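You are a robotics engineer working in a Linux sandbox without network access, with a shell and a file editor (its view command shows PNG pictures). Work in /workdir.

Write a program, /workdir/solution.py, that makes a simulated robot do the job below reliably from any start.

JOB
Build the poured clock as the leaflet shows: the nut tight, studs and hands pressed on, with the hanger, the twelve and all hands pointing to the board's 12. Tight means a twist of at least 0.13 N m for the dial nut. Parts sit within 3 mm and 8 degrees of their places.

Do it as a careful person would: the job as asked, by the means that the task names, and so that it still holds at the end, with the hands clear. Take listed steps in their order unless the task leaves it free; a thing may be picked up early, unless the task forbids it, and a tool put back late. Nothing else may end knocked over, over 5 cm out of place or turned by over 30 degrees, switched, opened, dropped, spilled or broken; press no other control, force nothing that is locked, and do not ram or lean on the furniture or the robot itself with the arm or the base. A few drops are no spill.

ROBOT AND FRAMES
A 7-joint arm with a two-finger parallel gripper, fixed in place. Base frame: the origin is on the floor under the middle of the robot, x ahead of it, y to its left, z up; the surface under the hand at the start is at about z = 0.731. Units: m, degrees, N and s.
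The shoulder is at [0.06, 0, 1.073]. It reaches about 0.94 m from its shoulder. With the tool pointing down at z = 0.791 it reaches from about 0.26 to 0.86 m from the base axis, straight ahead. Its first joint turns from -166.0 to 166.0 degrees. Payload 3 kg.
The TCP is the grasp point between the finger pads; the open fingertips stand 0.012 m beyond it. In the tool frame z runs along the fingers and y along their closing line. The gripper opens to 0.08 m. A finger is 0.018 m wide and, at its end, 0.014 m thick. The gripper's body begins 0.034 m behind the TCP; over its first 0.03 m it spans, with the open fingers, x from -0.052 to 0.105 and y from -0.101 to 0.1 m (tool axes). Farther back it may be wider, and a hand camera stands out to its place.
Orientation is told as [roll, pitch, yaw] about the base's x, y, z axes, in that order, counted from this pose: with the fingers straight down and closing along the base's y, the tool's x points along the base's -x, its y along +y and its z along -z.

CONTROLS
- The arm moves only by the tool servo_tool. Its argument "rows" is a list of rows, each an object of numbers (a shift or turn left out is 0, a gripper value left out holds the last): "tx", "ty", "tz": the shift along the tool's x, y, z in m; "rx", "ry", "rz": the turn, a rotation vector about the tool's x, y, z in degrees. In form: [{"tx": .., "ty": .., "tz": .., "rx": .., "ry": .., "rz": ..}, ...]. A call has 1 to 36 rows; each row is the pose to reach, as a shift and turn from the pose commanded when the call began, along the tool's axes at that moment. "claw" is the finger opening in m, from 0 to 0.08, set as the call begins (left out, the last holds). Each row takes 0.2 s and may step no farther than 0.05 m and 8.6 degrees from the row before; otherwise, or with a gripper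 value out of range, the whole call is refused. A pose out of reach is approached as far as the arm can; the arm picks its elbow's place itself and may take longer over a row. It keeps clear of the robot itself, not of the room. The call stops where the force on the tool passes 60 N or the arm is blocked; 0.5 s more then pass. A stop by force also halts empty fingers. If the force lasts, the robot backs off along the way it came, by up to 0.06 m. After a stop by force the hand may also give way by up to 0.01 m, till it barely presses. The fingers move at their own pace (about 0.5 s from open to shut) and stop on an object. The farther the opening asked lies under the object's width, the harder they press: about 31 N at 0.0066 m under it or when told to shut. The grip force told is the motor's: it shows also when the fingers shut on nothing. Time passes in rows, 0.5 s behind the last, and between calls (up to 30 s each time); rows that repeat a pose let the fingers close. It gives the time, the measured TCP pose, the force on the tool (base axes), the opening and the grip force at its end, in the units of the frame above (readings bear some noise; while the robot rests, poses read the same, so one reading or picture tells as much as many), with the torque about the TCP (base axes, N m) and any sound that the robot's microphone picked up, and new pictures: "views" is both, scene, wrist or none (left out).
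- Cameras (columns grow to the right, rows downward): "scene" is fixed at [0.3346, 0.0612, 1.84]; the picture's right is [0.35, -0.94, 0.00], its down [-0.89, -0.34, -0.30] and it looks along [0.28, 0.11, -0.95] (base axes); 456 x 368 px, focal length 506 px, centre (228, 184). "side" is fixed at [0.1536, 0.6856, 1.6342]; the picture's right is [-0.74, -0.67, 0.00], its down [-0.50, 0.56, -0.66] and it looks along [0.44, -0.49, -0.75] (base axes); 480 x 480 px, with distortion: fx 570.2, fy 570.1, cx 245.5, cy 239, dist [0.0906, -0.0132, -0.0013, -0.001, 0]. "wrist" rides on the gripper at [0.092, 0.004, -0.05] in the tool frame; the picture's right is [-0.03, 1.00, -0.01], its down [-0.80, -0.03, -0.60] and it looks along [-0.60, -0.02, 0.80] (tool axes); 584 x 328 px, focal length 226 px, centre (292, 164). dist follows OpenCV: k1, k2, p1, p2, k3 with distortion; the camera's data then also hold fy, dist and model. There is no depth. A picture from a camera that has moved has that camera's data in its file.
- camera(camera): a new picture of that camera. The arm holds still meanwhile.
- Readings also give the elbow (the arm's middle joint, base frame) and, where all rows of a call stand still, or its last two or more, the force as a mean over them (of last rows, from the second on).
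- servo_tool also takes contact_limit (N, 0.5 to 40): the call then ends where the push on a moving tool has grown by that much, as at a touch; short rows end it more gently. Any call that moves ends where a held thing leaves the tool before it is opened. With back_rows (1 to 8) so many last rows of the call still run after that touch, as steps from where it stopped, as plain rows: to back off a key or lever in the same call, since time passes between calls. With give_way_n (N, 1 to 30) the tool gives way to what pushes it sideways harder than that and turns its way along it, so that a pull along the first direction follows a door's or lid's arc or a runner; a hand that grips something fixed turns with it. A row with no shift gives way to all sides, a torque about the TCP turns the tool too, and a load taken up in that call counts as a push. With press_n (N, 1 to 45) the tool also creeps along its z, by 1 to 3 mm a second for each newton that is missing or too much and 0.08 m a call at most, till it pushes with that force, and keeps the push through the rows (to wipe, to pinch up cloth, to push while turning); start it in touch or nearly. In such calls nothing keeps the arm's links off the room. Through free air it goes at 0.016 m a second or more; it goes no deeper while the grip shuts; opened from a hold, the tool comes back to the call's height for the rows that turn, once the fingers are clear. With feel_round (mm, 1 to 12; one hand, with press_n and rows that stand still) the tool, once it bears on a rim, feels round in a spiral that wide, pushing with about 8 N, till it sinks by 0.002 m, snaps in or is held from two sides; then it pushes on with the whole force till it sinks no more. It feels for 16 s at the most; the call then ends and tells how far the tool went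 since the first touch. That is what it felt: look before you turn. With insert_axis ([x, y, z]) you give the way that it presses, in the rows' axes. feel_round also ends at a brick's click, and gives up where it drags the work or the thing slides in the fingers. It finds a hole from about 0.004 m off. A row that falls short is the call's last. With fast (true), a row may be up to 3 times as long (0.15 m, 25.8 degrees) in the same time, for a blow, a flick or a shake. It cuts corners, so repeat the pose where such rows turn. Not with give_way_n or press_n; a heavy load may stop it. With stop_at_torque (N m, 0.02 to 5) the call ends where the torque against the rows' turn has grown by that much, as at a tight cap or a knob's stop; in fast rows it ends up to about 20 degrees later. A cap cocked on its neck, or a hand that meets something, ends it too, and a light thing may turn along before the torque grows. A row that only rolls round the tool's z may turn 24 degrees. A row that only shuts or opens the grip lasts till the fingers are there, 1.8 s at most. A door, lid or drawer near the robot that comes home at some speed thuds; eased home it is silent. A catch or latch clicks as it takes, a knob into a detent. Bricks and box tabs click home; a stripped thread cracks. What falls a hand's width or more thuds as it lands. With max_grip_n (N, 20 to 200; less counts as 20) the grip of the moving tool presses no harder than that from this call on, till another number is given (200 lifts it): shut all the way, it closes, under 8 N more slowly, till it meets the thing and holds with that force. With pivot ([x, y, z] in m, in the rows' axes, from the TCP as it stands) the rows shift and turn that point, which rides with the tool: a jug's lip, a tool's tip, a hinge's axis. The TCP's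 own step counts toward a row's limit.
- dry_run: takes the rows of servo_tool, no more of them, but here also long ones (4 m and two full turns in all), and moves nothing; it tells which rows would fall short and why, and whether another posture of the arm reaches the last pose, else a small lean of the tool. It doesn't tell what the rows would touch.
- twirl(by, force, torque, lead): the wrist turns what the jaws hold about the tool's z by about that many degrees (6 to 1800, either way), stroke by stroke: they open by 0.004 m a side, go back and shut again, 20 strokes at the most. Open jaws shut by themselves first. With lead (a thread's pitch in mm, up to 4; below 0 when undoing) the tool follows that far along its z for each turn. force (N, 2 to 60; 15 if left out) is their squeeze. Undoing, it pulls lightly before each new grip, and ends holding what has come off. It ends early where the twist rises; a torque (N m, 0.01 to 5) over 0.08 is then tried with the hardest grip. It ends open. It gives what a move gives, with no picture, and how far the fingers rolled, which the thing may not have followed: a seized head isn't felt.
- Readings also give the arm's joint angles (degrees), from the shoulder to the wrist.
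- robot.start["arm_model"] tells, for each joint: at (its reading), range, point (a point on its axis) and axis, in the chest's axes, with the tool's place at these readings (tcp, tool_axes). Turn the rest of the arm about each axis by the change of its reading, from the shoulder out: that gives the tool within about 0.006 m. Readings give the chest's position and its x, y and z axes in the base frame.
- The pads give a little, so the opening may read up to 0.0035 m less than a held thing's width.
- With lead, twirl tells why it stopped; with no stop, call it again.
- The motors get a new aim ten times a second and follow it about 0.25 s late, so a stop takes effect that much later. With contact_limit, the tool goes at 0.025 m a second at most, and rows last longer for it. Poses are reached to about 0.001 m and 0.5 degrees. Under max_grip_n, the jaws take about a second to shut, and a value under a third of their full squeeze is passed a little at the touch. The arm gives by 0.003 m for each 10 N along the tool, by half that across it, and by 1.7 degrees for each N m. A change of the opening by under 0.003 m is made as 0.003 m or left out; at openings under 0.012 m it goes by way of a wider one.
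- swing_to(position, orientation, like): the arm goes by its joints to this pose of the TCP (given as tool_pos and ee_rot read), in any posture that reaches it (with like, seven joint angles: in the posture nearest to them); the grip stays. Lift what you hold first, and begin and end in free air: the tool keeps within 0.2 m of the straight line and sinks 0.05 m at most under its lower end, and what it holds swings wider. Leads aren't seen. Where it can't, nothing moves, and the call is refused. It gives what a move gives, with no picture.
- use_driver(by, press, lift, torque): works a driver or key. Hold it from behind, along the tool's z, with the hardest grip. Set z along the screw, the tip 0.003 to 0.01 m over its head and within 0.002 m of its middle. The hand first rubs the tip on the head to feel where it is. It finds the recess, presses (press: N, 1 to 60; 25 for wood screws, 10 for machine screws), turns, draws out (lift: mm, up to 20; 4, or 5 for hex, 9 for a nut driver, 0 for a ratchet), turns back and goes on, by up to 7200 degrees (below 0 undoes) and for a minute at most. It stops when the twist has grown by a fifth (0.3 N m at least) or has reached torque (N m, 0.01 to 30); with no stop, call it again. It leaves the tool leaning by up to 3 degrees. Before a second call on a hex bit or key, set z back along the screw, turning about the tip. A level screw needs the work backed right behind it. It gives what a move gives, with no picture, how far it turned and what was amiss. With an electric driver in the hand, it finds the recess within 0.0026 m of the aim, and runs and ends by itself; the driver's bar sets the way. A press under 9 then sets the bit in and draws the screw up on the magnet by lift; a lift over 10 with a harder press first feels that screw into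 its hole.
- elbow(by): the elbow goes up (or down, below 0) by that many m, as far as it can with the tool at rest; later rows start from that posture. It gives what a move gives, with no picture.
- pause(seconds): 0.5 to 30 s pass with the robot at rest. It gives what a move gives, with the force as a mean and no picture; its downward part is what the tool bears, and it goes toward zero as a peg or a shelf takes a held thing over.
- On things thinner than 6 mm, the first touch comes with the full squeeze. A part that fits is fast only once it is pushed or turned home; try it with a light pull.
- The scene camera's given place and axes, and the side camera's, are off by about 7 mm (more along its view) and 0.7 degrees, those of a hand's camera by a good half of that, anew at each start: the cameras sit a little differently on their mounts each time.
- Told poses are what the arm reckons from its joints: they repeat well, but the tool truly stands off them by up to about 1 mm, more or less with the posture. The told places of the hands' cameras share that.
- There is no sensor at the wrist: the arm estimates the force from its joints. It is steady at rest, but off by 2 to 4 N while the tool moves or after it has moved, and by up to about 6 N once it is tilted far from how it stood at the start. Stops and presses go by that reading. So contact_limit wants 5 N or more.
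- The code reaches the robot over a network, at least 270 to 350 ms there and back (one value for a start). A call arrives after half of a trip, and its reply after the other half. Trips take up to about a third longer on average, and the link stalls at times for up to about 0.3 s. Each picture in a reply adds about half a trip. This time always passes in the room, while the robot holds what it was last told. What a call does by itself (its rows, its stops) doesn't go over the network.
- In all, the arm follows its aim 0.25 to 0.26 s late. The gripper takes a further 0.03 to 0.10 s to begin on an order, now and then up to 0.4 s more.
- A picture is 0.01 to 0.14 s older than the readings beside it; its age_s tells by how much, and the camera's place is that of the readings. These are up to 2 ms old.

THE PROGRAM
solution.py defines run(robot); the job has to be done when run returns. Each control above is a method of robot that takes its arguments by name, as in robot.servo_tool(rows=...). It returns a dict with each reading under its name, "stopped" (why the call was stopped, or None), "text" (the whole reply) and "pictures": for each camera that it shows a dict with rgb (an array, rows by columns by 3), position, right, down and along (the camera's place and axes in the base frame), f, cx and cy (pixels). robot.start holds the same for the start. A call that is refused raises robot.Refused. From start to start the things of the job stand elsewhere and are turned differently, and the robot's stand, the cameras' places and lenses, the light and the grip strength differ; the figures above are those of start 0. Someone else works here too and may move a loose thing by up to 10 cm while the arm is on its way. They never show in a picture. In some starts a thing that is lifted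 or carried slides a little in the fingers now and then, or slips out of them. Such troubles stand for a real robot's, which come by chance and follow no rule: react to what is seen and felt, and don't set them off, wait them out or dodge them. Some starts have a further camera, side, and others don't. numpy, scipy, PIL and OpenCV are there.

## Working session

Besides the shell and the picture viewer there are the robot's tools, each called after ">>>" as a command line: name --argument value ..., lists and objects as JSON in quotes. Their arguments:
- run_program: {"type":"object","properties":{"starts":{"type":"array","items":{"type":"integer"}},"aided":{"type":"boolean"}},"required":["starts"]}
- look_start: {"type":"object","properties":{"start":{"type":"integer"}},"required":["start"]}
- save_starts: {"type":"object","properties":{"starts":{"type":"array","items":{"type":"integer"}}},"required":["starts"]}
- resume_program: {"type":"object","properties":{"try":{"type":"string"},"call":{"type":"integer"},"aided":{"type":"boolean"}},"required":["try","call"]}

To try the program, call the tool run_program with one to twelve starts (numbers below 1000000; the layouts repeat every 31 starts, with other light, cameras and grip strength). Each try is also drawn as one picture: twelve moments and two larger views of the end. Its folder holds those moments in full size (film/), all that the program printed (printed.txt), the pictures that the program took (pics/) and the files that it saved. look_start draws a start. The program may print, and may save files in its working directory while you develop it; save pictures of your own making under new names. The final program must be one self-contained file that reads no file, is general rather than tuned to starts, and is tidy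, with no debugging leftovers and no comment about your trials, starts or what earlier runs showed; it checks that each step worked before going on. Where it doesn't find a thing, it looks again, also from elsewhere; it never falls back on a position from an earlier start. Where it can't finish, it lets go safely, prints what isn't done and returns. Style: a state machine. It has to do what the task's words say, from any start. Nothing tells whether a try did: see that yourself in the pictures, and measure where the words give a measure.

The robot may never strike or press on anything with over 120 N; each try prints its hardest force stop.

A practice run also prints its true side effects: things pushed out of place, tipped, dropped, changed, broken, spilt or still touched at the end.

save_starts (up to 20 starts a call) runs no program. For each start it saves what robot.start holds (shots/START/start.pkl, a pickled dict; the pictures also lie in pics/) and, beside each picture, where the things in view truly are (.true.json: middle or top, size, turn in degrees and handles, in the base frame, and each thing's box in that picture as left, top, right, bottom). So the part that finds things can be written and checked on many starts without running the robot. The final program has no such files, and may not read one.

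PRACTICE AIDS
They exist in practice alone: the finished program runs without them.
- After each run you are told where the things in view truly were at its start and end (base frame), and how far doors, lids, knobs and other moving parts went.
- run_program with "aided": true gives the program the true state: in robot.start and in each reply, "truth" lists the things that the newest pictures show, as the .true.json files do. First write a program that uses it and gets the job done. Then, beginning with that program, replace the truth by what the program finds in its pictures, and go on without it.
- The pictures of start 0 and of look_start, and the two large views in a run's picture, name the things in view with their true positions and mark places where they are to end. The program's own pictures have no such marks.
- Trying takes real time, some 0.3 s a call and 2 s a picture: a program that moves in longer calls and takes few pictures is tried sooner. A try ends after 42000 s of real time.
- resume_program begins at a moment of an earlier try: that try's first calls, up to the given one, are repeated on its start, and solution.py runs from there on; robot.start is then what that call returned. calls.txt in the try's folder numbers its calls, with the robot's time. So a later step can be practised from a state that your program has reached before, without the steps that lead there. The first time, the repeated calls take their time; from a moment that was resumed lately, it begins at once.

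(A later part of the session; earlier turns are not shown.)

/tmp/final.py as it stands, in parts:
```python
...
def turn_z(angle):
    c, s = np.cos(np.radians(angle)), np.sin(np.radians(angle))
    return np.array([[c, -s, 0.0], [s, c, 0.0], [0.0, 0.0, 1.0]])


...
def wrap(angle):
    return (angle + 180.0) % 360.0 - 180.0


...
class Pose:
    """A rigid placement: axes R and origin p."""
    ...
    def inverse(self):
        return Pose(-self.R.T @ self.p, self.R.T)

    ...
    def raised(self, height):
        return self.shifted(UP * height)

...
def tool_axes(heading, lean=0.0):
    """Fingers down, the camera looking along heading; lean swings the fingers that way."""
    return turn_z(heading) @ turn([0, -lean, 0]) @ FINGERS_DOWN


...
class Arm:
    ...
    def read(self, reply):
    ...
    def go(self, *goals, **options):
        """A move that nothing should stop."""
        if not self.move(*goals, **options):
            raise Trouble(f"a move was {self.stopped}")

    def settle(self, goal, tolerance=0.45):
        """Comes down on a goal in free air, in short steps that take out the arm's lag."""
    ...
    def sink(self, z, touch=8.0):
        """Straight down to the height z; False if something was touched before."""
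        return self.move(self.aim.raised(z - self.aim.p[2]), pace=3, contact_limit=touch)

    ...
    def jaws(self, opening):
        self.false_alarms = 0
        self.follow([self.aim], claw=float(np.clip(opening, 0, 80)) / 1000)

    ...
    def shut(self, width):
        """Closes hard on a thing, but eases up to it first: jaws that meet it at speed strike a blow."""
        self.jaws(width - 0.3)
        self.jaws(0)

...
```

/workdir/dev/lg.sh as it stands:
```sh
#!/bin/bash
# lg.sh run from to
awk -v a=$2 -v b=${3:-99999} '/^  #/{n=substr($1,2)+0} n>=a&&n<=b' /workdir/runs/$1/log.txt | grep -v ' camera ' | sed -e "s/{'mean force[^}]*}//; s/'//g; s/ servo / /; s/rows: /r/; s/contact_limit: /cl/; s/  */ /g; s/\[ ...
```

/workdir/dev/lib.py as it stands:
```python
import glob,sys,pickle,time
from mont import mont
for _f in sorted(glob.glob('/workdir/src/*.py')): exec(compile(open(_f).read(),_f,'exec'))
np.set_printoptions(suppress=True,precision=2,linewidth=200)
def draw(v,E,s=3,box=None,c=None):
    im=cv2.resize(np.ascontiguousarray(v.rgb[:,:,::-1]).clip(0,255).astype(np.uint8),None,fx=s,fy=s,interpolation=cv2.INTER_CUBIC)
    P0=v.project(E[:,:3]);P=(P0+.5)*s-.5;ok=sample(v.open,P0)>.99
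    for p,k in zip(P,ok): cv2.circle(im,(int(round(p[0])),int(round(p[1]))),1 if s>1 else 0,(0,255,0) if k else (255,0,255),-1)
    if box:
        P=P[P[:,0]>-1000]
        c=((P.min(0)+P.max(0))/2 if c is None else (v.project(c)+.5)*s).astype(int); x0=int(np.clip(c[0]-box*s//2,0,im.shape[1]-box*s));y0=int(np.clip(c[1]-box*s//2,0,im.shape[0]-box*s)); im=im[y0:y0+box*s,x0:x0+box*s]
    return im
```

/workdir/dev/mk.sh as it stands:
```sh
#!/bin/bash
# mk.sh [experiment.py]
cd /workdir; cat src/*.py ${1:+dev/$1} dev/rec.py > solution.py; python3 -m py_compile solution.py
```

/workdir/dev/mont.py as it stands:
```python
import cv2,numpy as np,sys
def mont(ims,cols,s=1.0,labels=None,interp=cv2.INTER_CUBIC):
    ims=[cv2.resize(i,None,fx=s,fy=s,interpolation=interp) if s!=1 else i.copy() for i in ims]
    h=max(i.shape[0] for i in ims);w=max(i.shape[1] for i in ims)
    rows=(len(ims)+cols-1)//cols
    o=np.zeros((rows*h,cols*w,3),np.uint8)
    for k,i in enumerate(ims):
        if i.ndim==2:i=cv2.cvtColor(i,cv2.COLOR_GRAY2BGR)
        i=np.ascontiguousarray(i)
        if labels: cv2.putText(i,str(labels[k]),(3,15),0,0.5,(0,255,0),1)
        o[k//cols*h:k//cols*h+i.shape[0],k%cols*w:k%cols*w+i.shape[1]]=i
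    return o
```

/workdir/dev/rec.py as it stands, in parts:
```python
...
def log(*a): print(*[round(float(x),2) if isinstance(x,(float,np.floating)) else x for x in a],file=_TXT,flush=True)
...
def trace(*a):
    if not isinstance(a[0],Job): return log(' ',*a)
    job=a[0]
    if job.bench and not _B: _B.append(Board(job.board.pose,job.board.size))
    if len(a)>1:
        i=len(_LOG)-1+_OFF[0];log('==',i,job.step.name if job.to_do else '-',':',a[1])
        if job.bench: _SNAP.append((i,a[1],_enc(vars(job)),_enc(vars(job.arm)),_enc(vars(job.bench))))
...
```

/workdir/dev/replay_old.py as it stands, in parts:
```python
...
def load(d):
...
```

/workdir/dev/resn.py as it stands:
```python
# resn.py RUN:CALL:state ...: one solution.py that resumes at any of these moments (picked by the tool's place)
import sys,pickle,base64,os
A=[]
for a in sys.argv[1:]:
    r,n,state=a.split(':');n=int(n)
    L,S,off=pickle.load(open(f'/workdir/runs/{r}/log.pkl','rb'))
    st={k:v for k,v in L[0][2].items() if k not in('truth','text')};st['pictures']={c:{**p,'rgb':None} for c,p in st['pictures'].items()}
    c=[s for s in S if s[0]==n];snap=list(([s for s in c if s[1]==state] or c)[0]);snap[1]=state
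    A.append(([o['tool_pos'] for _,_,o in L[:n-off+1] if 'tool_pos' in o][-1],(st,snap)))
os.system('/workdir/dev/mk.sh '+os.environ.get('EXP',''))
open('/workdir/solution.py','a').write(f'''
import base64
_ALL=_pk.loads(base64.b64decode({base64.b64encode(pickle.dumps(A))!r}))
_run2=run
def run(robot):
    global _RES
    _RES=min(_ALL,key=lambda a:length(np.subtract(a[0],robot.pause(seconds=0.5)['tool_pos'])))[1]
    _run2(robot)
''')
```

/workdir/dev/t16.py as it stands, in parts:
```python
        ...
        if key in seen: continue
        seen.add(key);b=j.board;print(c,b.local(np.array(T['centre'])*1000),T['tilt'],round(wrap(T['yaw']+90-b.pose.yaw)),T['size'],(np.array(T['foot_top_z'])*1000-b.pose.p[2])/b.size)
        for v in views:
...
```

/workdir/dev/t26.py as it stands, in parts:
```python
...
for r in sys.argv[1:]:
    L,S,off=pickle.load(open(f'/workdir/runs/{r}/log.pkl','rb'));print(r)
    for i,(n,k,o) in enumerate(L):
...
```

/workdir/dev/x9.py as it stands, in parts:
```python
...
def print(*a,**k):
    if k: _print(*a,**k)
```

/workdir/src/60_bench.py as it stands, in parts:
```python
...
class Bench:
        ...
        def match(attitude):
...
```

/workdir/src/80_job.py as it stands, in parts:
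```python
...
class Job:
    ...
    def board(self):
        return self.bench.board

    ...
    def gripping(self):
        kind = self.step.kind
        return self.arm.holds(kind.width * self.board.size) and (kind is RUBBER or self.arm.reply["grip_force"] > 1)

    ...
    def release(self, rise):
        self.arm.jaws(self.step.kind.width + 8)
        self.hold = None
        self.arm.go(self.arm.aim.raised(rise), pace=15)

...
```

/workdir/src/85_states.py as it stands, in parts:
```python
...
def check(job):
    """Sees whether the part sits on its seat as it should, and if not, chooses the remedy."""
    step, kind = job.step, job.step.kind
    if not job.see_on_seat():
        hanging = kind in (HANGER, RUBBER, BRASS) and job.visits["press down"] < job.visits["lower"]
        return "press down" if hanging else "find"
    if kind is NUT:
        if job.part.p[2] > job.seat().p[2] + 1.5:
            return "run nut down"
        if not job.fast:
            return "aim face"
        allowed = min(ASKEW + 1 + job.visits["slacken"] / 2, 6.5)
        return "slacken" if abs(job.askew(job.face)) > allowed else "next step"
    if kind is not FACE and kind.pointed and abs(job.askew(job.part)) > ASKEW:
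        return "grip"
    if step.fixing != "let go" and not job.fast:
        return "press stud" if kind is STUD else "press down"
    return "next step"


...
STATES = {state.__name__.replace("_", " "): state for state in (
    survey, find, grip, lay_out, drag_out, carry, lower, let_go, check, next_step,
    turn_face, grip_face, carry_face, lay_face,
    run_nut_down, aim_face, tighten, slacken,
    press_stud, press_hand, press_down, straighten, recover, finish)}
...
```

View /workdir/v/a.png

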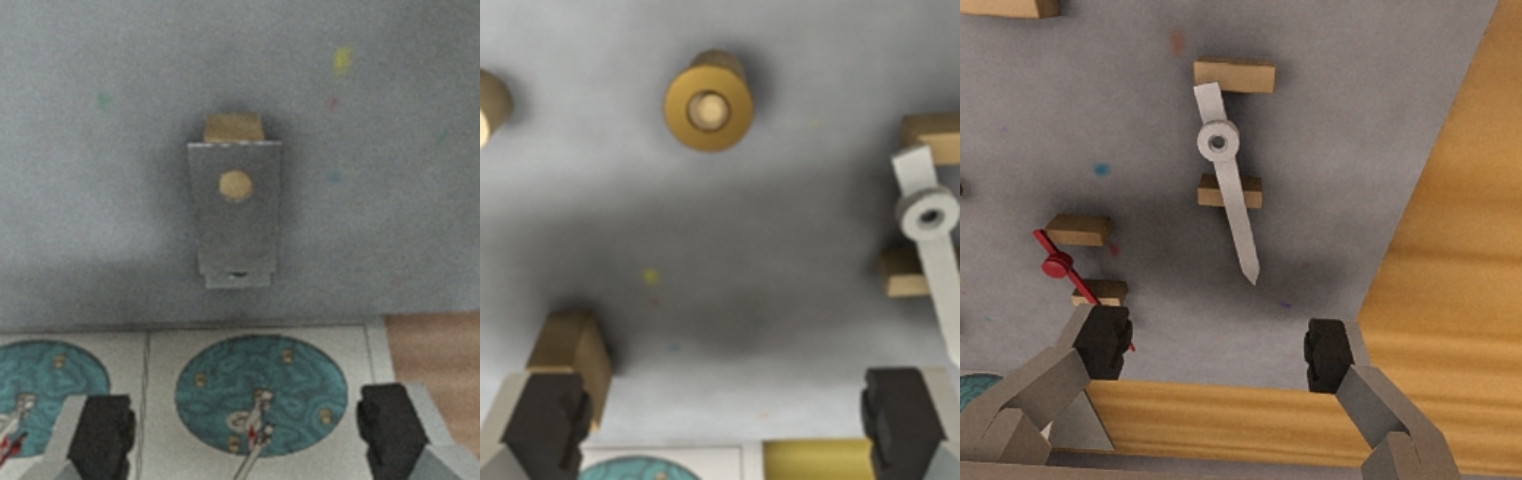

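```bash
cd /workdir/dev; cat > exst.py <<'E'
import glob,re,collections,numpy as np
P=collections.defaultdict(list);N=collections.defaultdict(list)
nm={'hanger':'hanger','rubber':'rubber washer','brass':'brass washer','dial':'dial nut','stud':'hour stud','hour':'hour hand','minute':'minute hand','second':'second hand','face':'clock face'}
for d in sorted(glob.glob('/workdir/runs/0*_start*')):
    r=d.split('/')[-1]
    if int(r[:3])<29: continue
    try:t=open(d+'/log.txt').read()
    except: continue
    T={};k=None;studs=[]
    for l in t.split('\n'):
        if l.startswith('== '): k=l.split()[2]
        m=re.match(r'      T (.*) \[ *([^]]*)\] yaw',l)
        if m:
            T[m[1]]=np.array(m[2].split(),float)
        m=re.match(r'  examine (\S+) (\S+) \[([^]]*)\]',l)
        if m and k in nm:
            p=np.array(m[3].split(),float);q=[v for n,v in T.items() if n.endswith(nm[k])]
            if not q: continue
            ok=float(m[1])>.72 if k=='stud' else np.linalg.norm((q[0]-p)[:2])<(36 if k in('hanger','hour','minute','second') else 4) and abs(q[0][2]-p[2])<8
            (P if ok else N)[k].append((float(m[1]),float(m[2]),r[:3]+'_'+r.split('start')[1]))
def u(L):
    s=set();return [a for a in L if not (a[2] in s or s.add(a[2]))][:3]
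f=lambda L:' '.join('%.2f/%.2f(%s)'%a for a in u(L))
for k in nm:
    print(k,len(P[k]),'median %.2f/%.2f'%tuple(np.median([a[:2] for a in P[k]],0)),'| low s',f(sorted(P[k])),'| low q',f(sorted(P[k],key=lambda a:a[1])),'| NEG',len(N[k]),f(sorted(N[k])[::-1]),';',f(sorted(N[k],key=lambda a:-a[1])))
E
python3 exst.py; cat > x11.py <<'E'

def xs(job):
    arm, shaft = job.arm, Pose(job.board.pose.p)
    def rot(a): arm.go(shaft @ Pose(R=turn_z(a)) @ shaft.inverse() @ arm.aim)
    def yaw(w): trace('VAR',w,[wrap(t['yaw']+90-job.board.pose.yaw).__round__(1) for t in arm.reply['truth'] if t['name'] in('hour hand','clock movement')],arm.force,arm.reply['moment'],arm.sounds)
    for a in (20,50):
        rot(-a);yaw('turned %d'%a);arm.jaws(24);yaw('open');rot(a);arm.shut(14.5)
    job.release(30)
    t=job.part@Pose([25,0,11],tool_axes(0))
    arm.go(t.raised(25));arm.settle(t.raised(8));arm.sink(t.p[2]);arm.shut(9.5);yaw('blade held')
    for a in (8,8,8):
        rot(-a);yaw('blade turned');arm.jaws(24);yaw('open');arm.shut(9.5)
    job.release(30)
STATES['straighten']=xs
E
EXP=x11.py python3 resn.py 067_start81:429:check
```

```text
hanger 68 median 0.98/0.90 | low s 0.64/0.72(067_83) 0.79/0.80(055_69) 0.80/0.87(050_63) | low q 0.66/0.72(067_83) 0.79/0.80(055_69) 0.88/0.81(047_48) | NEG 1 0.53/0.27(050_55) ; 0.53/0.27(050_55)
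rubber 65 median 1.17/1.00 | low s 1.13/0.94(050_52) 1.13/0.96(067_84) 1.14/0.83(067_79) | low q 1.17/0.83(039_27) 1.14/0.83(067_79) 1.15/0.85(047_49) | NEG 0  ; 
brass 69 median 1.14/0.94 | low s 1.00/0.93(047_46) 1.04/0.91(029_21) 1.05/0.94(047_48) | low q 1.14/0.61(067_80) 1.15/0.78(050_59) 1.16/0.80(067_84) | NEG 15 1.16/0.37(067_80) 0.33/0.20(040_11) ; 0.50/0.48(067_80) 0.33/0.20(040_11)
dial 53 median 1.12/0.79 | low s 0.98/0.77(055_69) 1.02/0.74(039_29) 1.04/0.79(047_46) | low q 1.13/0.73(050_55) 1.06/0.73(067_76) 1.16/0.73(067_80) | NEG 0  ; 
stud 284 median 1.05/0.94 | low s 0.77/0.53(055_69) 0.87/0.68(029_17) 0.87/0.91(050_55) | low q 1.00/0.53(029_17) 1.00/0.53(030_17) 0.77/0.53(055_69) | NEG 225 0.65/0.44(029_17) 0.61/0.24(037_8) 0.61/0.21(038_8) ; 0.21/0.68(029_20) 0.18/0.65(029_17) 0.17/0.62(030_17)
hour 58 median 1.07/0.91 | low s 0.95/0.70(029_22) 0.99/0.88(067_75) 1.01/0.80(029_13) | low q 1.00/0.58(029_22) 1.10/0.73(050_59) 1.02/0.74(050_66) | NEG 22 0.99/0.48(050_52) 0.96/0.39(029_22) ; 0.95/0.59(029_22) 0.98/0.49(050_52)
minute 58 median 1.08/0.93 | low s 0.63/0.44(036_8) 0.65/0.51(029_8) 0.78/0.98(067_75) | low q 0.63/0.44(036_8) 0.65/0.51(029_8) 1.04/0.76(067_80) | NEG 13 0.39/0.46(029_23) 0.35/0.25(067_85) 0.30/0.38(029_8) ; 0.33/0.47(067_85) 0.39/0.46(029_23) 0.30/0.38(029_8)
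second 48 median 1.07/0.99 | low s 1.04/0.94(050_56) 1.04/0.98(067_86) 1.05/0.95(067_75) | low q 1.04/0.94(050_56) 1.06/0.94(050_63) 1.06/0.95(047_40) | NEG 79 0.31/0.27(029_19) 0.17/0.26(047_31) 0.13/0.34(048_36) ; 0.27/0.63(029_19) 0.13/0.34(048_36) 0.12/0.27(029_23)
face 198 median 1.03/0.96 | low s 0.78/0.84(029_11) 0.93/0.97(039_30) 0.93/0.98(067_86) | low q 1.07/0.75(050_59) 0.79/0.83(029_11) 1.05/0.89(047_50) | NEG 24 0.29/0.37(029_11) 0.26/0.25(055_72) 0.06/0.25(061_72) ; 0.05/0.45(061_72) 0.29/0.37(029_11) 0.25/0.28(055_72)
```

>>> resume_program --try "067_start81" --call 429 --aided true

```text
start 81: the program ran to its end; ended at 987 s after 127 calls; force stops 0; side effects: none; picture: runs/068_start81/film.png
truly, at the start (base frame, m): clock hanger middle [0.721, 0.455, 0.771], turned -55.0 degrees; rubber washer middle [0.637, 0.396, 0.77], turned -55.0 degrees; poured clock face middle [0.906, 0.091, 0.808], turned -42.0 degrees; brass washer middle [0.605, 0.442, 0.769], turned 126.0 degrees; dial nut middle [0.579, 0.356, 0.768], turned 118.0 degrees; hour stud middle [0.733, 0.072, 0.767], turned 35.0 degrees; hour stud middle [0.759, 0.036, 0.767], turned -153.0 degrees; hour stud middle [0.784, 0.0, 0.767], turned 139.0 degrees; hour stud middle [0.81, -0.036, 0.767], turned -65.0 degrees; hour hand middle [0.508, 0.44, 0.769], turned 99.0 degrees; minute hand middle [0.617, 0.52, 0.769], turned -55.0 degrees; second hand middle [0.526, 0.537, 0.771], turned -55.0 degrees
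truly, at the end (base frame, m): poured clock face middle [0.743, 0.279, 0.822], turned -56.0 degrees; brass washer middle [0.743, 0.278, 0.826], turned 124.0 degrees; dial nut middle [0.743, 0.279, 0.829], turned 94.0 degrees; hour stud middle [0.798, 0.316, 0.828], turned 141.0 degrees; hour stud middle [0.781, 0.223, 0.828], turned -153.0 degrees; hour stud middle [0.688, 0.241, 0.828], turned 139.0 degrees; hour stud middle [0.706, 0.334, 0.828], turned -65.0 degrees; hour hand middle [0.753, 0.288, 0.837], turned -46.0 degrees; minute hand middle [0.621, 0.515, 0.769], turned -55.0 degrees; second hand middle [0.531, 0.532, 0.771], turned -55.0 degrees; clock movement middle [0.743, 0.279, 0.826], turned -56.0 degrees; clock work board middle [0.728, 0.268, 0.779], turned -55.0 degrees; clock leaflet middle [0.936, 0.423, 0.871], turned -55.0 degrees
hour hand, straighten: a move was stopped in row 4: the held thing left the tool; the commanded pose is now the measured one
hour hand, straighten: a move was stopped in row 4: the held thing left the tool; the commanded pose is now the measured one
hour hand, straighten: a move was stopped in row 4: the held thing left the tool; the commanded pose is now the measured one
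```

```bash
cd /workdir/dev; grep "VAR\|TROUBLE" ../runs/068_start81/log.txt | cut -c1-200
```

```text
  VAR turned 20 [4.9, -1.1] [ 1.3 -0.8  0.4] [0.1, 0.18, 0.66] snap
  VAR open [8.9, -1.1] [ 1.  -0.7  0.3] [0.02, 0.11, 0.11] snap
  VAR turned 50 [-10.1, -1.1] [ 1.8 -3.  -1.1] [0.08, 0.08, 2.56] snap
  VAR open [2.9, -1.1] [ 1.  -1.6 -0.7] [0.14, 0.13, 0.8] snap
  TROUBLE straighten a move was stopped in row 4: the held thing left the tool; the commanded pose is now the measured one
  VAR turned 20 [4.9, -1.1] [-1.4 -1.   0.3] [0.05, -0.22, 0.69] snap
  VAR open [8.9, -1.1] [-0.8 -0.7 -0.4] [0.13, -0.14, 0.14] snap
  VAR turned 50 [-10.1, -1.1] [ 1.8 -1.5 -0.6] [-0.12, -0.08, 2.47] snap
  VAR open [2.9, -1.1] [ 0.5  0.4 -1.7] [-0.14, -0.03, 0.9] snap
  TROUBLE straighten a move was stopped in row 4: the held thing left the tool; the commanded pose is now the measured one
  VAR turned 20 [4.9, -1.1] [ 0.4 -0.5 -0.3] [-0.01, 0.14, 0.69] snap
  VAR open [8.9, -1.1] [ 0.6 -0.3 -0.7] [0.01, 0.12, 0.16] snap
  VAR turned 50 [-6.1, -1.1] [ 2.9 -0.1 -0.4] [0.14, 0.13, 2.05] snap
  VAR open [2.9, -1.1] [-1.3  2.   0.3] [-0.01, 0.14, 0.85] snap
  TROUBLE straighten a move was stopped in row 4: the held thing left the tool; the commanded pose is now the measured one
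  VAR turned 20 [3.9, -1.1] [ 0.8 -1.   0.7] [0.02, 0.14, 0.84] snap
  VAR open [8.9, -1.1] [ 1.1 -0.5  1. ] [-0.02, 0.19, 0.23] snap
  VAR turned 50 [5.9, -1.1] [ 0.8 -0.5  2.3] [-0.18, -0.02, 0.46] snap
  VAR open [8.9, -1.1] [1.6 0.4 2.1] [-0.21, 0.05, 0.09] snap
  VAR blade held [8.9, -0.1] [-0.5 -1.8  0. ] [0.16, -0.01, 0.2] snap
  VAR blade turned [1.9, -1.1] [-2.4 -0.7  1.6] [0.11, 0.21, 0.83] snap
  VAR open [8.9, -1.1] [ 0.  -1.9 -0.5] [0.18, 0.0, 0.16] snap
  VAR blade turned [-1.1, -1.1] [-1.6  0.8  0.2] [0.08, -0.07, 1.34] snap
  VAR open [7.9, -1.1] [-0.4 -0.2  0.1] [0.02, 0.03, 0.15] snap
  VAR blade turned [-1.1, -1.1] [ 0.8  3.3 -0.1] [0.02, 0.03, 1.27] snap
  VAR open [7.9, -1.1] [-2.2  2.2  0.3] [0.01, 0.05, 0.08] snap
```

```bash
cd /workdir/dev; cat > hy.py <<'E'
import glob,re,collections,numpy as np
n=collections.Counter();fin=collections.defaultdict(list)
for d in sorted(glob.glob('/workdir/runs/0*_start*')):
    r=d.split('/')[-1]
    if int(r[:3])<29: continue
    try:t=open(d+'/log.txt').read()
    except: continue
    yaw={}
    for blk in ('\n'+t).split('\n== ')[1:]:
        h=blk.split('\n')[0];m=re.match(r'(\d+) (\w+ hand) : (.*)',h)
        if not m: continue
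        before=yaw.get(m[2]);ys=re.findall(r'T %s .*? yaw (\S+)'%m[2],blk)
        if ys: yaw[m[2]]=float(ys[-1])
        if m[3]=='lower':
            n[m[2]]+=1
            if 'felt' in blk or 'snap' in blk: print(r[:3]+r[9:],m[1],m[2][0],'%s>%s'%(before,yaw.get(m[2])),' '.join('z%sF%s'%(a,b.split()[-1]) for a,b in re.findall(r'lowered \[.*?\] (\S+) \[(.*?)\]',blk)),'SNAP'*('snap' in blk),end=' | ')
        if m[3]=='press hand' and m[2] in yaw: fin[m[2]].append(int(yaw[m[2]]))
print(n)
for k,v in fin.items(): print(k,sorted(collections.Counter(v).items()))
E
python3 hy.py; bash lg.sh 067_start81 400 414 140 | grep -v " T "
```

```text
02913 405 m 1.0>1.0 z0.16F2.3 SNAP | 02913 429 s -0.0>-0.0 z0.1F3.5 SNAP | 02914 444 m 0.0>0.0 z4.54F2.5 z0.24F3.4 SNAP | 02919 405 m 1.0>1.0 z4.18F-1.5 z0.88F8.8  | 02922 376 h -17.0>-15.0 z2.97F1.9 z3.07F1.4 z2.97F1.5 z3.17F1.6  | 02922 411 h 2.0>-0.0 z3.31F1.9 z2.91F1. z3.01F2.8 z2.61F1.3  | 02922 497 h -1.0>-1.0 z4.78F-1.1 z2.78F2.6 z2.58F2.7 z2.28F7.6  | 02923 395 m 0.0>0.0 z0.08F-1.2 SNAP | 02924 468 h -0.0>-0.0 z4.21F-0.6 z1.41F1.1  | 0298 378 h -1.0>-1.0 z4.61F1.2 z1.31F3.7  | 0298 442 m 1.0>1.0 z4.25F2.1 z1.55F4.6  | 03925 501 h -1.0>-1.0 z4.66F1. z1.36F9.5  | 03927 491 h -1.0>0.0 z4.96F0.9 z1.66F4.2  | 03927 528 m -1.0>-1.0 z4.18F1. z1.78F2.5  | 03927 570 s -2.0>-1.0 z2.55F1. z1.55F6.2  | 03929 475 h -0.0>-0.0 z4.87F1.2 z1.47F10.3  | 04731 511 h -1.0>-0.0 z4.33F2.1 z1.13F8.5  | 04731 656 s 180.0>180.0 z4.71F0.4 z-1.79F0.6  | 04734 418 h 0.0>0.0 z4.29F0.5 z0.99F10.4  | 04740 456 h 0.0>0.0 z4.21F2.2 z0.41F3.9 SNAP | 04740 515 s 0.0>0.0 z0.08F4.4 SNAP | 04742 418 h -1.0>-1.0 z-0.25F0.5 SNAP | 04742 444 m 0.0>0.0 z4.28F2.4 z0.38F3.1 SNAP | 04742 472 s -1.0>-1.0 z-0.14F1.7 SNAP | 04744 455 m 1.0>1.0 z0.57F-0.6 SNAP | 04746 427 h 0.0>0.0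 z8.51F-1.4 z0.61F2.5 SNAP | 04748 431 h 0.0>0.0 z0.39F4.4 SNAP | 04748 457 m 0.0>0.0 z2.99F-1.8 SNAP | 04748 482 s 0.0>0.0 z0.08F3.5 SNAP | 04749 388 h -1.0>-1.0 z0.38F0.9 SNAP | 04749 414 m 0.0>0.0 z2.9F0.8 z0.6F1.2 SNAP | 04749 441 s 0.0>0.0 z0.34F-0.7 SNAP | 04753 423 h -1.0>-1.0 z4.52F0.7 z0.52F4.3 SNAP | 04836 819 s -0.0>-0.0 z1.82F-1.4 SNAP | 05055 524 m -1.0>-1.0 z3.25F-1.1 SNAP | 05056 453 m 0.0>0.0 z4.38F2.3 z1.28F12.5  | 05058 400 h 1.0>1.0 z4.38F-0.7 z1.18F3.6  | 05059 414 h 0.0>0.0 z0.44F-0.5 SNAP | 05059 439 m -1.0>-1.0 z0.69F-1.6 SNAP | 05060 495 s 0.0>0.0 z0.03F1. SNAP | 05063 415 h 1.0>2.0 z4.12F-2. z1.32F3.1  | 05063 445 m -1.0>-1.0 z4.64F0.2 z0.64F1.6 SNAP | 05063 473 s 0.0>0.0 z0.3F4. SNAP | 05066 460 m -0.0>1.0 z4.73F-0.6 z1.83F2.7  | 05452 457 h -1.0>-1.0 z0.23F4.1 SNAP | 06673 634 m 0.0>1.0 z3.38F0. z0.98F10.4  | 06776 430 h 0.0>0.0 z4.47F0.7 z1.37F5.2  | 06776 468 m 1.0>1.0 z4.38F0.3 z1.48F9.5  | 06777 405 h -1.0>-1.0 z4.51F-0.3 z1.61F1.9  | 06778 490 h -0.0>-0.0 z0.25F1.5 SNAP | 06778 515 m -0.0>-0.0 z0.15F0.6 SNAP | 06778 540 s -0.0>-0.0 z-0.18F2.3 SNAP | 06780 690 h 0.0>0.0 z5.05F1.2 z1.45F11.  | 06780 720 m 0.0>-1.0 z4.05F0. z1.55F1.4  | 06781 410 h -0.0>10.0 z3.87F-0.3 z1.57F10.8  | 06782 415 h 0.0>0.0 z0.02F2.7 SNAP | 06782 441 m 0.0>0.0 z0.37F1.8 SNAP | 06782 466 s 0.0>0.0 z-0.04F1.1 SNAP | 06784 441 s -1.0>-1.0 z0.41F-1.6 SNAP | 06786 488 h 1.0>1.0 z3.63F1.2 z0.03F3.3 SNAP | 06786 516 m 1.0>1.0 z0.32F2.7 SNAP | 06786 541 s 1.0>-0.0 z0.17F3.6 SNAP | Counter({'hour hand': 53, 'second hand': 48, 'minute hand': 47})
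hour hand [(-1, 14), (0, 27), (1, 8), (2, 1), (10, 1)]
minute hand [(-2, 1), (-1, 9), (0, 23), (1, 14)]
second hand [(-2, 2), (-1, 8), (0, 27), (1, 9), (2, 1), (180, 1)]
 #400 732s {r1} [-93.2 270.8 39. ] [0. -0.1 -26.1] F [-0.2, -1.0, -0.6] o 27.1 0.1 
 #401 733s {r4, cl6} [-93.4 270.8 28.5] [0. -0.1 -26.1] F [-0.3, -0.3, -0.2] o 27.1 0.0 
 #402 734s {r1, claw: 0.0142} [-93.4 270.9 28.7] [0. -0.1 -26.1] F [-0.2, -0.3, -0.1] o 14.7 4.0 
 #403 736s {r1, claw: 0.0} [-93.4 270.9 28.7] [0. -0.1 -26.1] F [-0.2, -0.4, -0.2] o 13.4 55.2 
 hold [-0.3 -0.2 13.5] -1.11 55.2
== 403 hour hand : carry
 #404 738s {r3} [-93.6 270.3 55.2] [0. 0. -26.1] F [-1.3, -1.2, -0.5] o 13.4 55.0 
 #405 743s {r21} [-36.6 108.6 145.3] [0.1 0. 97.7] F [-0.8, -2.1, 0.0] o 13.4 55.7 
 #406 747s {r14} [0.9 0.2 134.9] [-0.1 -0.3 -179.7] F [-0.6, -0.8, -0.3] o 13.4 55.7 
 in hand 0.79 -0.0 0.34
 #408 748s {r1} [0.9 0.2 129.2] [-0.1 -0.2 -179.7] F [0.0, -1.4, -0.1] o 13.4 56.1 
 #409 749s {r1} [1.2 -0.7 126.3] [-0.1 -0.3 -179.7] F [0.4, -1.0, -0.8] o 13.4 55.5 
 #410 750s {r1} [-0. -0.1 124.1] [-0.1 -0.2 -179.7] F [-0.5, -1.0, -0.4] o 13.4 55.3 
== 410 hour hand : lower
 #411 753s {r8, cl6} [0.4 -0.2 104.4] [-0.1 -0.3 -179.7] F [-0.1, -1.2, -0.3] o 13.4 55.0 stopped in row 8: touch
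 lowered [-0.1 0.3 3.9] 3.87 [-0.1 -1.2 -0.3] 
 #412 771s {r2, press_n: 7, feel_round: 1.5} [-0.4 -0.8 102. ] [0.2 0.2 -178.8] F [1.1, 0.2, 6.7] o 13.7 56.0 {the tool went since the first
 felt [-0.4 -0.6 1.6] 
 #413 772s {r1, cl6} [0. -1. 102.] [0. 0.4 -179.5] F [-1.8, -1.2, 10.8] o 13.7 56.1 
 lowered [0. -0.5 1.6] 1.57 [-1.8 -1.2 10.8] 
== 413 hour hand : press hand
 p 0.0 [0. 0. 0.]
 #414 773s {r2} [0.1 -0.9 101.8] [0.1 0.4 -179.6] F [-0.5, -1.9, 11.5] o 13.7 56.9 
 p -0.1 [1.3 -0.7 0.7]
```

```bash
cd /workdir/dev; cat > hg.py <<'E'
import glob,re,sys,pickle
for d in sorted(glob.glob('/workdir/runs/0*_start*')):
    r=d.split('/')[-1]
    if r[:3] not in sys.argv[1:]: continue
    try:t=open(d+'/log.txt').read()
    except: continue
    out=[];h=f=None;last=None;on=False
    for blk in ('\n'+t).split('\n== ')[1:]:
        m=re.match(r'(\d+) (.*) : (.*)',blk.split('\n')[0])
        a=re.findall(r'T clock hanger .*? yaw (\S+)',blk);b=re.findall(r'T poured clock face .*? yaw (\S+)',blk)
        if a:h=int(a[-1])
        if b:f=int(b[-1])
        on|=m[3]=='lay face'
        if m[2]=='hanger' and m[3]!='check': continue
        cur=(h,f if on else None)
        if last is None or abs(cur[0]-last[0])>=1 or (on and (last[1] is None or abs(cur[1]-last[1])>=2)):
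            out.append('%s:%s %s%s'%(m[2][0],m[3][:3],h,'/%s'%f if on else ''));last=cur
    if out and (abs(h)>=3 or abs(f)>=4): print(r[9:],' '.join(out),'END',h,f)
    elif out: print('(%s %s/%s)'%(r[9:],h,f),end=' ')
E
python3 hg.py 039 047 050 055 067
```

```text
(11 -1/3) (25 2/1) (27 0/-2) 28 h:che 0 END 0 159
29 h:che -3 h:che 0 f:lay 0/3 d:run -3/-16 d:aim 5/3 d:tig 4/1 END 4 1
(30 0/-2) (31 0/1) (34 -2/-1) (36 0/-1) (40 1/0) (42 -1/-1) (44 0/3) 46 h:che -2 f:lay -2/3 d:run -4/-1 d:aim 0/3 d:tig -3/-1 s:low -2/0 s:pre -3/-1 END -3 0
48 h:che -2 f:lay -2/3 d:run -5/-1 d:aim -2/3 d:tig -4/-1 s:pre -3/0 s:low -4/-1 s:pre -3/0 END -3 0
49 h:che 0 f:lay 0/3 d:run -1/2 d:tig -4/-2 m:low -3/-2 END -3 -2
50 h:che -2 f:lay -2/4 d:run -2/0 d:aim -2/3 d:tig -5/0 s:pre -4/1 s:low 0/2 s:rec 4/8 END 4 8
(51 1/2) 53 h:che -1 f:lay -1/3 d:run -3/0 d:aim 0/2 d:tig -4/-3 s:low -3/-3 END -3 -2
52 h:che 0 f:lay 0/3 d:run -4/-7 d:aim -4/3 d:tig -6/1 d:let -5/1 h:fin -7/-1 END -7 -1
(55 2/1) 56 h:che 0 f:lay 0/-4 d:low -1/-4 d:run -1/-6 d:aim 5/2 d:tig 3/-1 m:low 4/0 m:pre 3/0 END 3 0
58 h:che -2 f:lay -2/4 b:let -1/5 d:low 0/5 d:tig -2/3 s:low -1/4 END -1 4
(59 -2/0) 60 h:che 0 f:lay 0/5 d:run -1/3 d:tig -3/0 END -3 1
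61 h:che 0 f:lay 0/3 b:low 1/3 b:let 0/3 b:let 1/3 b:low 0/3 b:let 1/4 END 1 4
(63 -1/2) (65 1/1) (66 -2/0) 67 h:che 1 f:lay 1/3 d:run 0/2 d:aim 1/3 d:tig -3/-2 END -3 -3
(69 -1/2) 70 h:che -3 f:lay -3/3 d:run -5/-1 d:aim -1/3 d:tig -6/-7 d:sla -4/-5 d:aim -4/6 d:sla -3/10 d:aim -5/4 d:tig -6/3 s:pre -6/5 END -6 4
(71 -2/-1) 72 h:che -1 END -1 46
(73 -2/0) 74 h:che -2 r:let -5 f:lay -5/3 d:tig -5/0 s:low -5/2 END -5 2
75 h:che -2 f:lay -2/2 d:run -6/-11 d:aim 5/2 d:tig 2/-2 s:pre 3/-2 s:pre 2/-2 h:pre 3/-2 h:let 2/-2 m:low 3/-2 m:pre 2/-2 s:low 3/-2 END 3 -2
(76 0/1) 77 h:che -1 r:let -2 f:lay -2/2 d:run -5/-10 d:aim 5/3 d:tig 3/-2 h:low 4/-1 h:pre 3/-1 END 3 -1
78 h:che 0 f:lay 1/3 d:run 1/1 d:aim 1/3 d:tig 0/5 d:sla 2/8 d:aim -5/0 d:tig -6/-3 s:low -5/-2 s:pre -6/-2 END -6 -2
79 h:che -2 f:lay -2/3 d:run -3/-3 d:aim -3/2 d:tig -6/-5 s:pre -5/-4 s:low -6/-5 s:pre -5/-4 END -5 -4
(80 1/1) 81 h:che 2 f:lay 3/3 d:run 3/-1 d:aim 3/3 d:tig 3/-1 END 3 -1
(82 0/-1) (84 -2/-2) (85 -1/-3) (86 -1/0) 
```

```bash
cd /workdir/dev; cat > hg2.py <<'E'
from lib import *
import sys
for r in sys.argv[1:]:
    L,S,off=pickle.load(open(f'/workdir/runs/{r}/log.pkl','rb'));st={s[0]:s[1] for s in S}
    a=[s[0] for s in S if s[1]=='run nut down'][0];b=[s[0] for s in S if s[0]>a and s[1]=='next step'][0]
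    by=[t['yaw'] for _,_,o in L for t in o.get('truth',[]) if 'work board' in t['name']][0];out=[];last=None
    for i in range(a,b):
        n,k,o=L[i-off];T={t['name']:t for t in o.get('truth',[])}
        g=lambda n:'%.0f'%wrap(T[n]['yaw']-by) if n in T else '?'
        if 'rows' in k and 'dial nut' in T and 'poured clock face' in T:
            cur=(g('clock hanger'),g('rubber washer'),g('poured clock face'))
            turning=len(k['rows'])>2 and o['grip_force']>10
            if turning or last is None or abs(int(cur[2])-int(last[2]))>1: out.append('%s%s/%s/%s'%('T%d z%.1f F%.0f M%.2f '%(len(k['rows']),1000*(T['dial nut']['foot_top_z'][0]-T['brass washer']['foot_top_z'][1]) if 'brass washer' in T else 9,o['force'][2],o['moment'][2]) if turning else 'r%d '%len(k['rows']),*cur));last=cur
        if i in st: out.append('['+st[i][:3]+']')
    print(r,'; '.join(out).replace('];',']'))
E
python3 hg2.py 067_start75 067_start77 039_start29 050_start52 067_start78 067_start79 055_start70 067_start82 067_start86
```

```text
067_start75 T9 z5.0 F-1 M-0.01 -1/-14/3; [run] T14 z5.0 F1 M0.13 -2/-16/1; T14 z4.0 F1 M0.09 -2/-17/1; T14 z3.0 F-3 M0.06 -4/-20/-3; T14 z2.0 F-0 M0.03 -4/-22/-5; T14 z2.0 F-2 M0.04 -4/-26/-8; T14 z1.0 F-3 M0.11 -5/-28/-10; T3 z1.0 F-1 M0.14 -5/-28/-10; [aim] r3 6/-14/3; [tig] T14 z0.0 F-3 M0.09 5/-16/1; T14 z0.0 F-1 M0.09 5/-16/1; T14 z0.0 F-2 M-0.02 5/-16/1; T14 z0.0 F-4 M0.08 5/-16/1; T5 z0.0 F-2 M0.46 3/-18/-1; [let] [che]
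067_start77 T9 z6.0 F1 M0.10 -2/-14/2; [run] T14 z5.0 F-1 M-0.10 -3/-18/-1; T14 z4.0 F-1 M-0.01 -4/-19/-3; T14 z4.0 F-1 M-0.10 -4/-22/-5; T14 z2.0 F-0 M-0.02 -4/-22/-5; T14 z1.0 F-1 M-0.03 -5/-26/-10; T14 z1.0 F-1 M0.07 -5/-26/-10; T6 z1.0 F-1 M-0.01 -5/-27/-11; [aim] r3 5/-15/3; [tig] T14 z-1.0 F-1 M-0.01 4/-17/1; T14 z0.0 F-0 M-0.03 5/-17/1; T14 z0.0 F-0 M-0.12 5/-17/1; T14 z0.0 F-1 M-0.22 5/-17/0; T5 z0.0 F-0 M0.19 3/-19/-2; [let] [che]
039_start29 T9 z6.0 F2 M0.13 -1/-7/2; [run] T14 z5.0 F0 M0.04 -1/-9/1; T14 z4.0 F1 M0.05 -1/-9/1; T14 z3.0 F1 M0.05 -3/-17/-7; T14 z3.0 F0 M0.12 -3/-18/-8; T14 z2.0 F1 M0.08 -4/-20/-10; T14 z1.0 F1 M0.11 -4/-23/-13; T8 z1.0 F0 M0.10 -4/-23/-17; [aim] r6 4/-7/2; [tig] T14 z0.0 F1 M0.19 3/-8/1; T14 z0.0 F-0 M0.02 5/-7/2; T14 z0.0 F1 M0.12 5/-7/2; T14 z0.0 F1 M0.13 5/-7/2; T5 z0.0 F1 M0.74 3/-9/0; [let] [che]
050_start52 T9 z6.0 F2 M0.16 0/-10/3; [run] T14 z5.0 F-0 M0.04 0/-10/3; T14 z4.0 F-0 M0.05 -1/-10/2; T14 z4.0 F-0 M0.11 0/-10/2; T14 z3.0 F-2 M0.07 0/-10/2; T14 z2.0 F0 M-0.02 0/-10/2; T14 z2.0 F1 M0.12 -4/-20/-7; T7 z1.0 F-1 M0.10 -4/-20/-7; [aim] r4 -4/-14/3; [tig] T14 z0.0 F1 M0.08 -4/-15/2; T14 z0.0 F-2 M0.26 -5/-15/2; T14 z0.0 F-1 M-0.04 -3/-14/3; T14 z0.0 F1 M0.04 -4/-14/3; T14 z0.0 F-1 M0.09 -3/-14/3; T5 z0.0 F-0 M0.49 -6/-16/1; [let] [che]
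067_start78 T9 z6.0 F1 M0.03 1/-20/4; [run] T14 z5.0 F-2 M-0.14 1/-20/3; T14 z5.0 F0 M0.00 0/-21/3; T14 z4.0 F-2 M-0.11 1/-20/2; T14 z3.0 F-1 M-0.01 0/-21/1; T14 z2.0 F-1 M-0.05 0/-21/1; T14 z2.0 F0 M-0.12 0/-21/1; T4 z2.0 F0 M-0.03 1/-20/1; [aim] r2 1/-19/3; [tig] T14 z1.0 F-0 M0.00 0/-20/3; T14 z0.0 F-1 M-0.04 1/-20/2; T14 z0.0 F-2 M-0.23 2/-19/3; T14 z0.0 F-0 M-0.32 2/-18/4; T14 z0.0 F-1 M-0.13 2/-16/6; T5 z0.0 F-0 M0.33 0/-17/5; [let] [che] [sla] T10 z0.0 F1 M-0.04 1/-13/8; T10 z1.0 F0 M-0.15 2/-13/8; [aim] r2 -5/-21/0; [tig] T14 z0.0 F-0 M-0.05 -6/-23/-2; T14 z0.0 F0 M-0.16 -4/-21/0; T14 z0.0 F-0 M-0.11 -4/-21/0; T14 z0.0 F-0 M-0.23 -4/-21/0; T5 z0.0 F-1 M0.43 -6/-23/-3; [let] [che]
067_start79 T9 z6.0 F3 M0.00 -2/-16/2; [run] T14 z6.0 F-2 M-0.07 -2/-16/2; T14 z5.0 F-2 M0.03 -3/-17/1; T14 z4.0 F-2 M0.15 -2/-16/1; T14 z3.0 F-2 M0.04 -3/-17/1; T14 z3.0 F-2 M0.02 -3/-17/0; T14 z2.0 F-1 M0.06 -3/-17/-2; T7 z2.0 F-0 M0.07 -3/-17/-3; [aim] r2 -3/-17/2; [tig] T14 z1.0 F-2 M0.09 -3/-17/2; T14 z0.0 F-2 M0.08 -3/-17/1; T14 z0.0 F-2 M0.13 -4/-19/0; T14 z0.0 F-2 M0.04 -3/-17/1; T14 z0.0 F-2 M0.18 -6/-21/-3; T14 z0.0 F0 M0.27 -6/-22/-4; T14 z0.0 F-2 M0.09 -4/-20/-2; T14 z0.0 F-2 M0.11 -4/-20/-2; T14 z0.0 F-2 M0.13 -4/-21/-3; T5 z0.0 F-4 M0.06 -6/-22/-5; [let] [che]
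055_start70 T9 z6.0 F2 M0.17 -3/-15/3; [run] T14 z6.0 F0 M0.01 -4/-16/2; T14 z5.0 F0 M0.22 -3/-16/3; T14 z4.0 F0 M0.22 -4/-17/2; T14 z3.0 F1 M0.01 -4/-17/2; T14 z3.0 F-0 M-0.08 -5/-19/0; T14 z2.0 F1 M0.08 -5/-19/-1; T5 z2.0 F2 M-0.08 -5/-20/-1; [aim] r3 -1/-15/3; [tig] T14 z1.0 F1 M0.24 -7/-23/-5; T14 z1.0 F0 M0.21 -1/-18/0; T14 z0.0 F2 M0.15 -5/-22/-5; T14 z0.0 F2 M-0.05 -4/-23/-6; T14 z0.0 F2 M-0.20 -4/-23/-6; T14 z0.0 F2 M0.01 -4/-23/-5; T5 z0.0 F1 M0.34 -6/-25/-7; [let] [che] [sla] T10 z0.0 F2 M0.07 -3/-22/-4; T10 z0.0 F1 M0.21 -4/-22/-5; [aim] r5 -4/-22/6; [tig] T14 z0.0 F1 M0.05 -3/-22/6; T14 z0.0 F1 M0.00 -3/-20/7; T14 z0.0 F0 M-0.13 -3/-18/8; T5 z0.0 F2 M0.25 -4/-20/6; [let] [che] [sla] T10 z0.0 F1 M-0.18 -2/-15/10; T10 z0.0 F-1 M0.11 -3/-15/10; [aim] r3 -5/-21/4; [tig] T14 z0.0 F1 M-0.06 -4/-20/5; T14 z0.0 F-0 M-0.13 -4/-20/5; T14 z0.0 F0 M-0.03 -4/-20/5; T5 z0.0 F1 M0.19 -6/-22/3; [let] [che]
067_start82 T9 z5.0 F4 M0.03 0/-15/2; [run] T14 z4.0 F2 M-0.02 0/-15/2; T14 z3.0 F2 M-0.19 0/-15/2; T14 z3.0 F2 M-0.05 0/-15/2; T14 z3.0 F1 M-0.07 0/-15/2; T14 z1.0 F1 M0.10 0/-15/2; T14 z1.0 F2 M0.06 -4/-19/-3; T4 z1.0 F1 M0.00 -3/-19/-2; [aim] r2 2/-14/2; [tig] T14 z0.0 F2 M-0.04 0/-16/0; T14 z0.0 F1 M-0.02 1/-15/1; T14 z0.0 F1 M-0.10 1/-16/0; T14 z0.0 F1 M-0.06 1/-16/0; T5 z0.0 F1 M0.26 -1/-18/-2; [let] [che]
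067_start86 T9 z7.0 F5 M-0.04 -2/-7/3; [run] T14 z6.0 F1 M-0.05 -2/-7/3; T14 z5.0 F1 M-0.22 -2/-7/4; T14 z5.0 F1 M-0.07 -2/-7/3; T14 z4.0 F1 M-0.08 -2/-7/4; T14 z3.0 F1 M-0.19 -2/-7/3; T14 z2.0 F1 M-0.13 -2/-7/3; T7 z2.0 F1 M-0.06 -2/-7/3; [aim] [tig] T14 z1.0 F1 M-0.02 -2/-7/3; T14 z0.0 F1 M-0.06 -2/-7/3; T14 z-1.0 F0 M0.08 -4/-9/1; T14 z0.0 F1 M-0.21 -3/-9/1; T14 z0.0 F1 M0.02 -5/-12/-2; T14 z0.0 F1 M-0.05 -5/-12/-2; T14 z0.0 F0 M-0.04 -5/-12/-3; T14 z0.0 F2 M-0.01 -5/-12/-3; T5 z0.0 F1 M-0.01 -7/-14/-5; [let] [che] [sla] T10 z0.0 F0 M0.04 -4/-11/-2; T10 z1.0 F3 M-0.12 -4/-11/-2; [aim] r2 2/-4/6; [tig] T14 z0.0 F1 M-0.10 0/-8/1; T14 z0.0 F1 M-0.13 1/-7/3; T14 z0.0 F0 M-0.13 1/-7/2; T14 z0.0 F1 M-0.24 0/-8/1; T5 z0.0 F2 M-0.05 -1/-9/-1; [let] [che]
```

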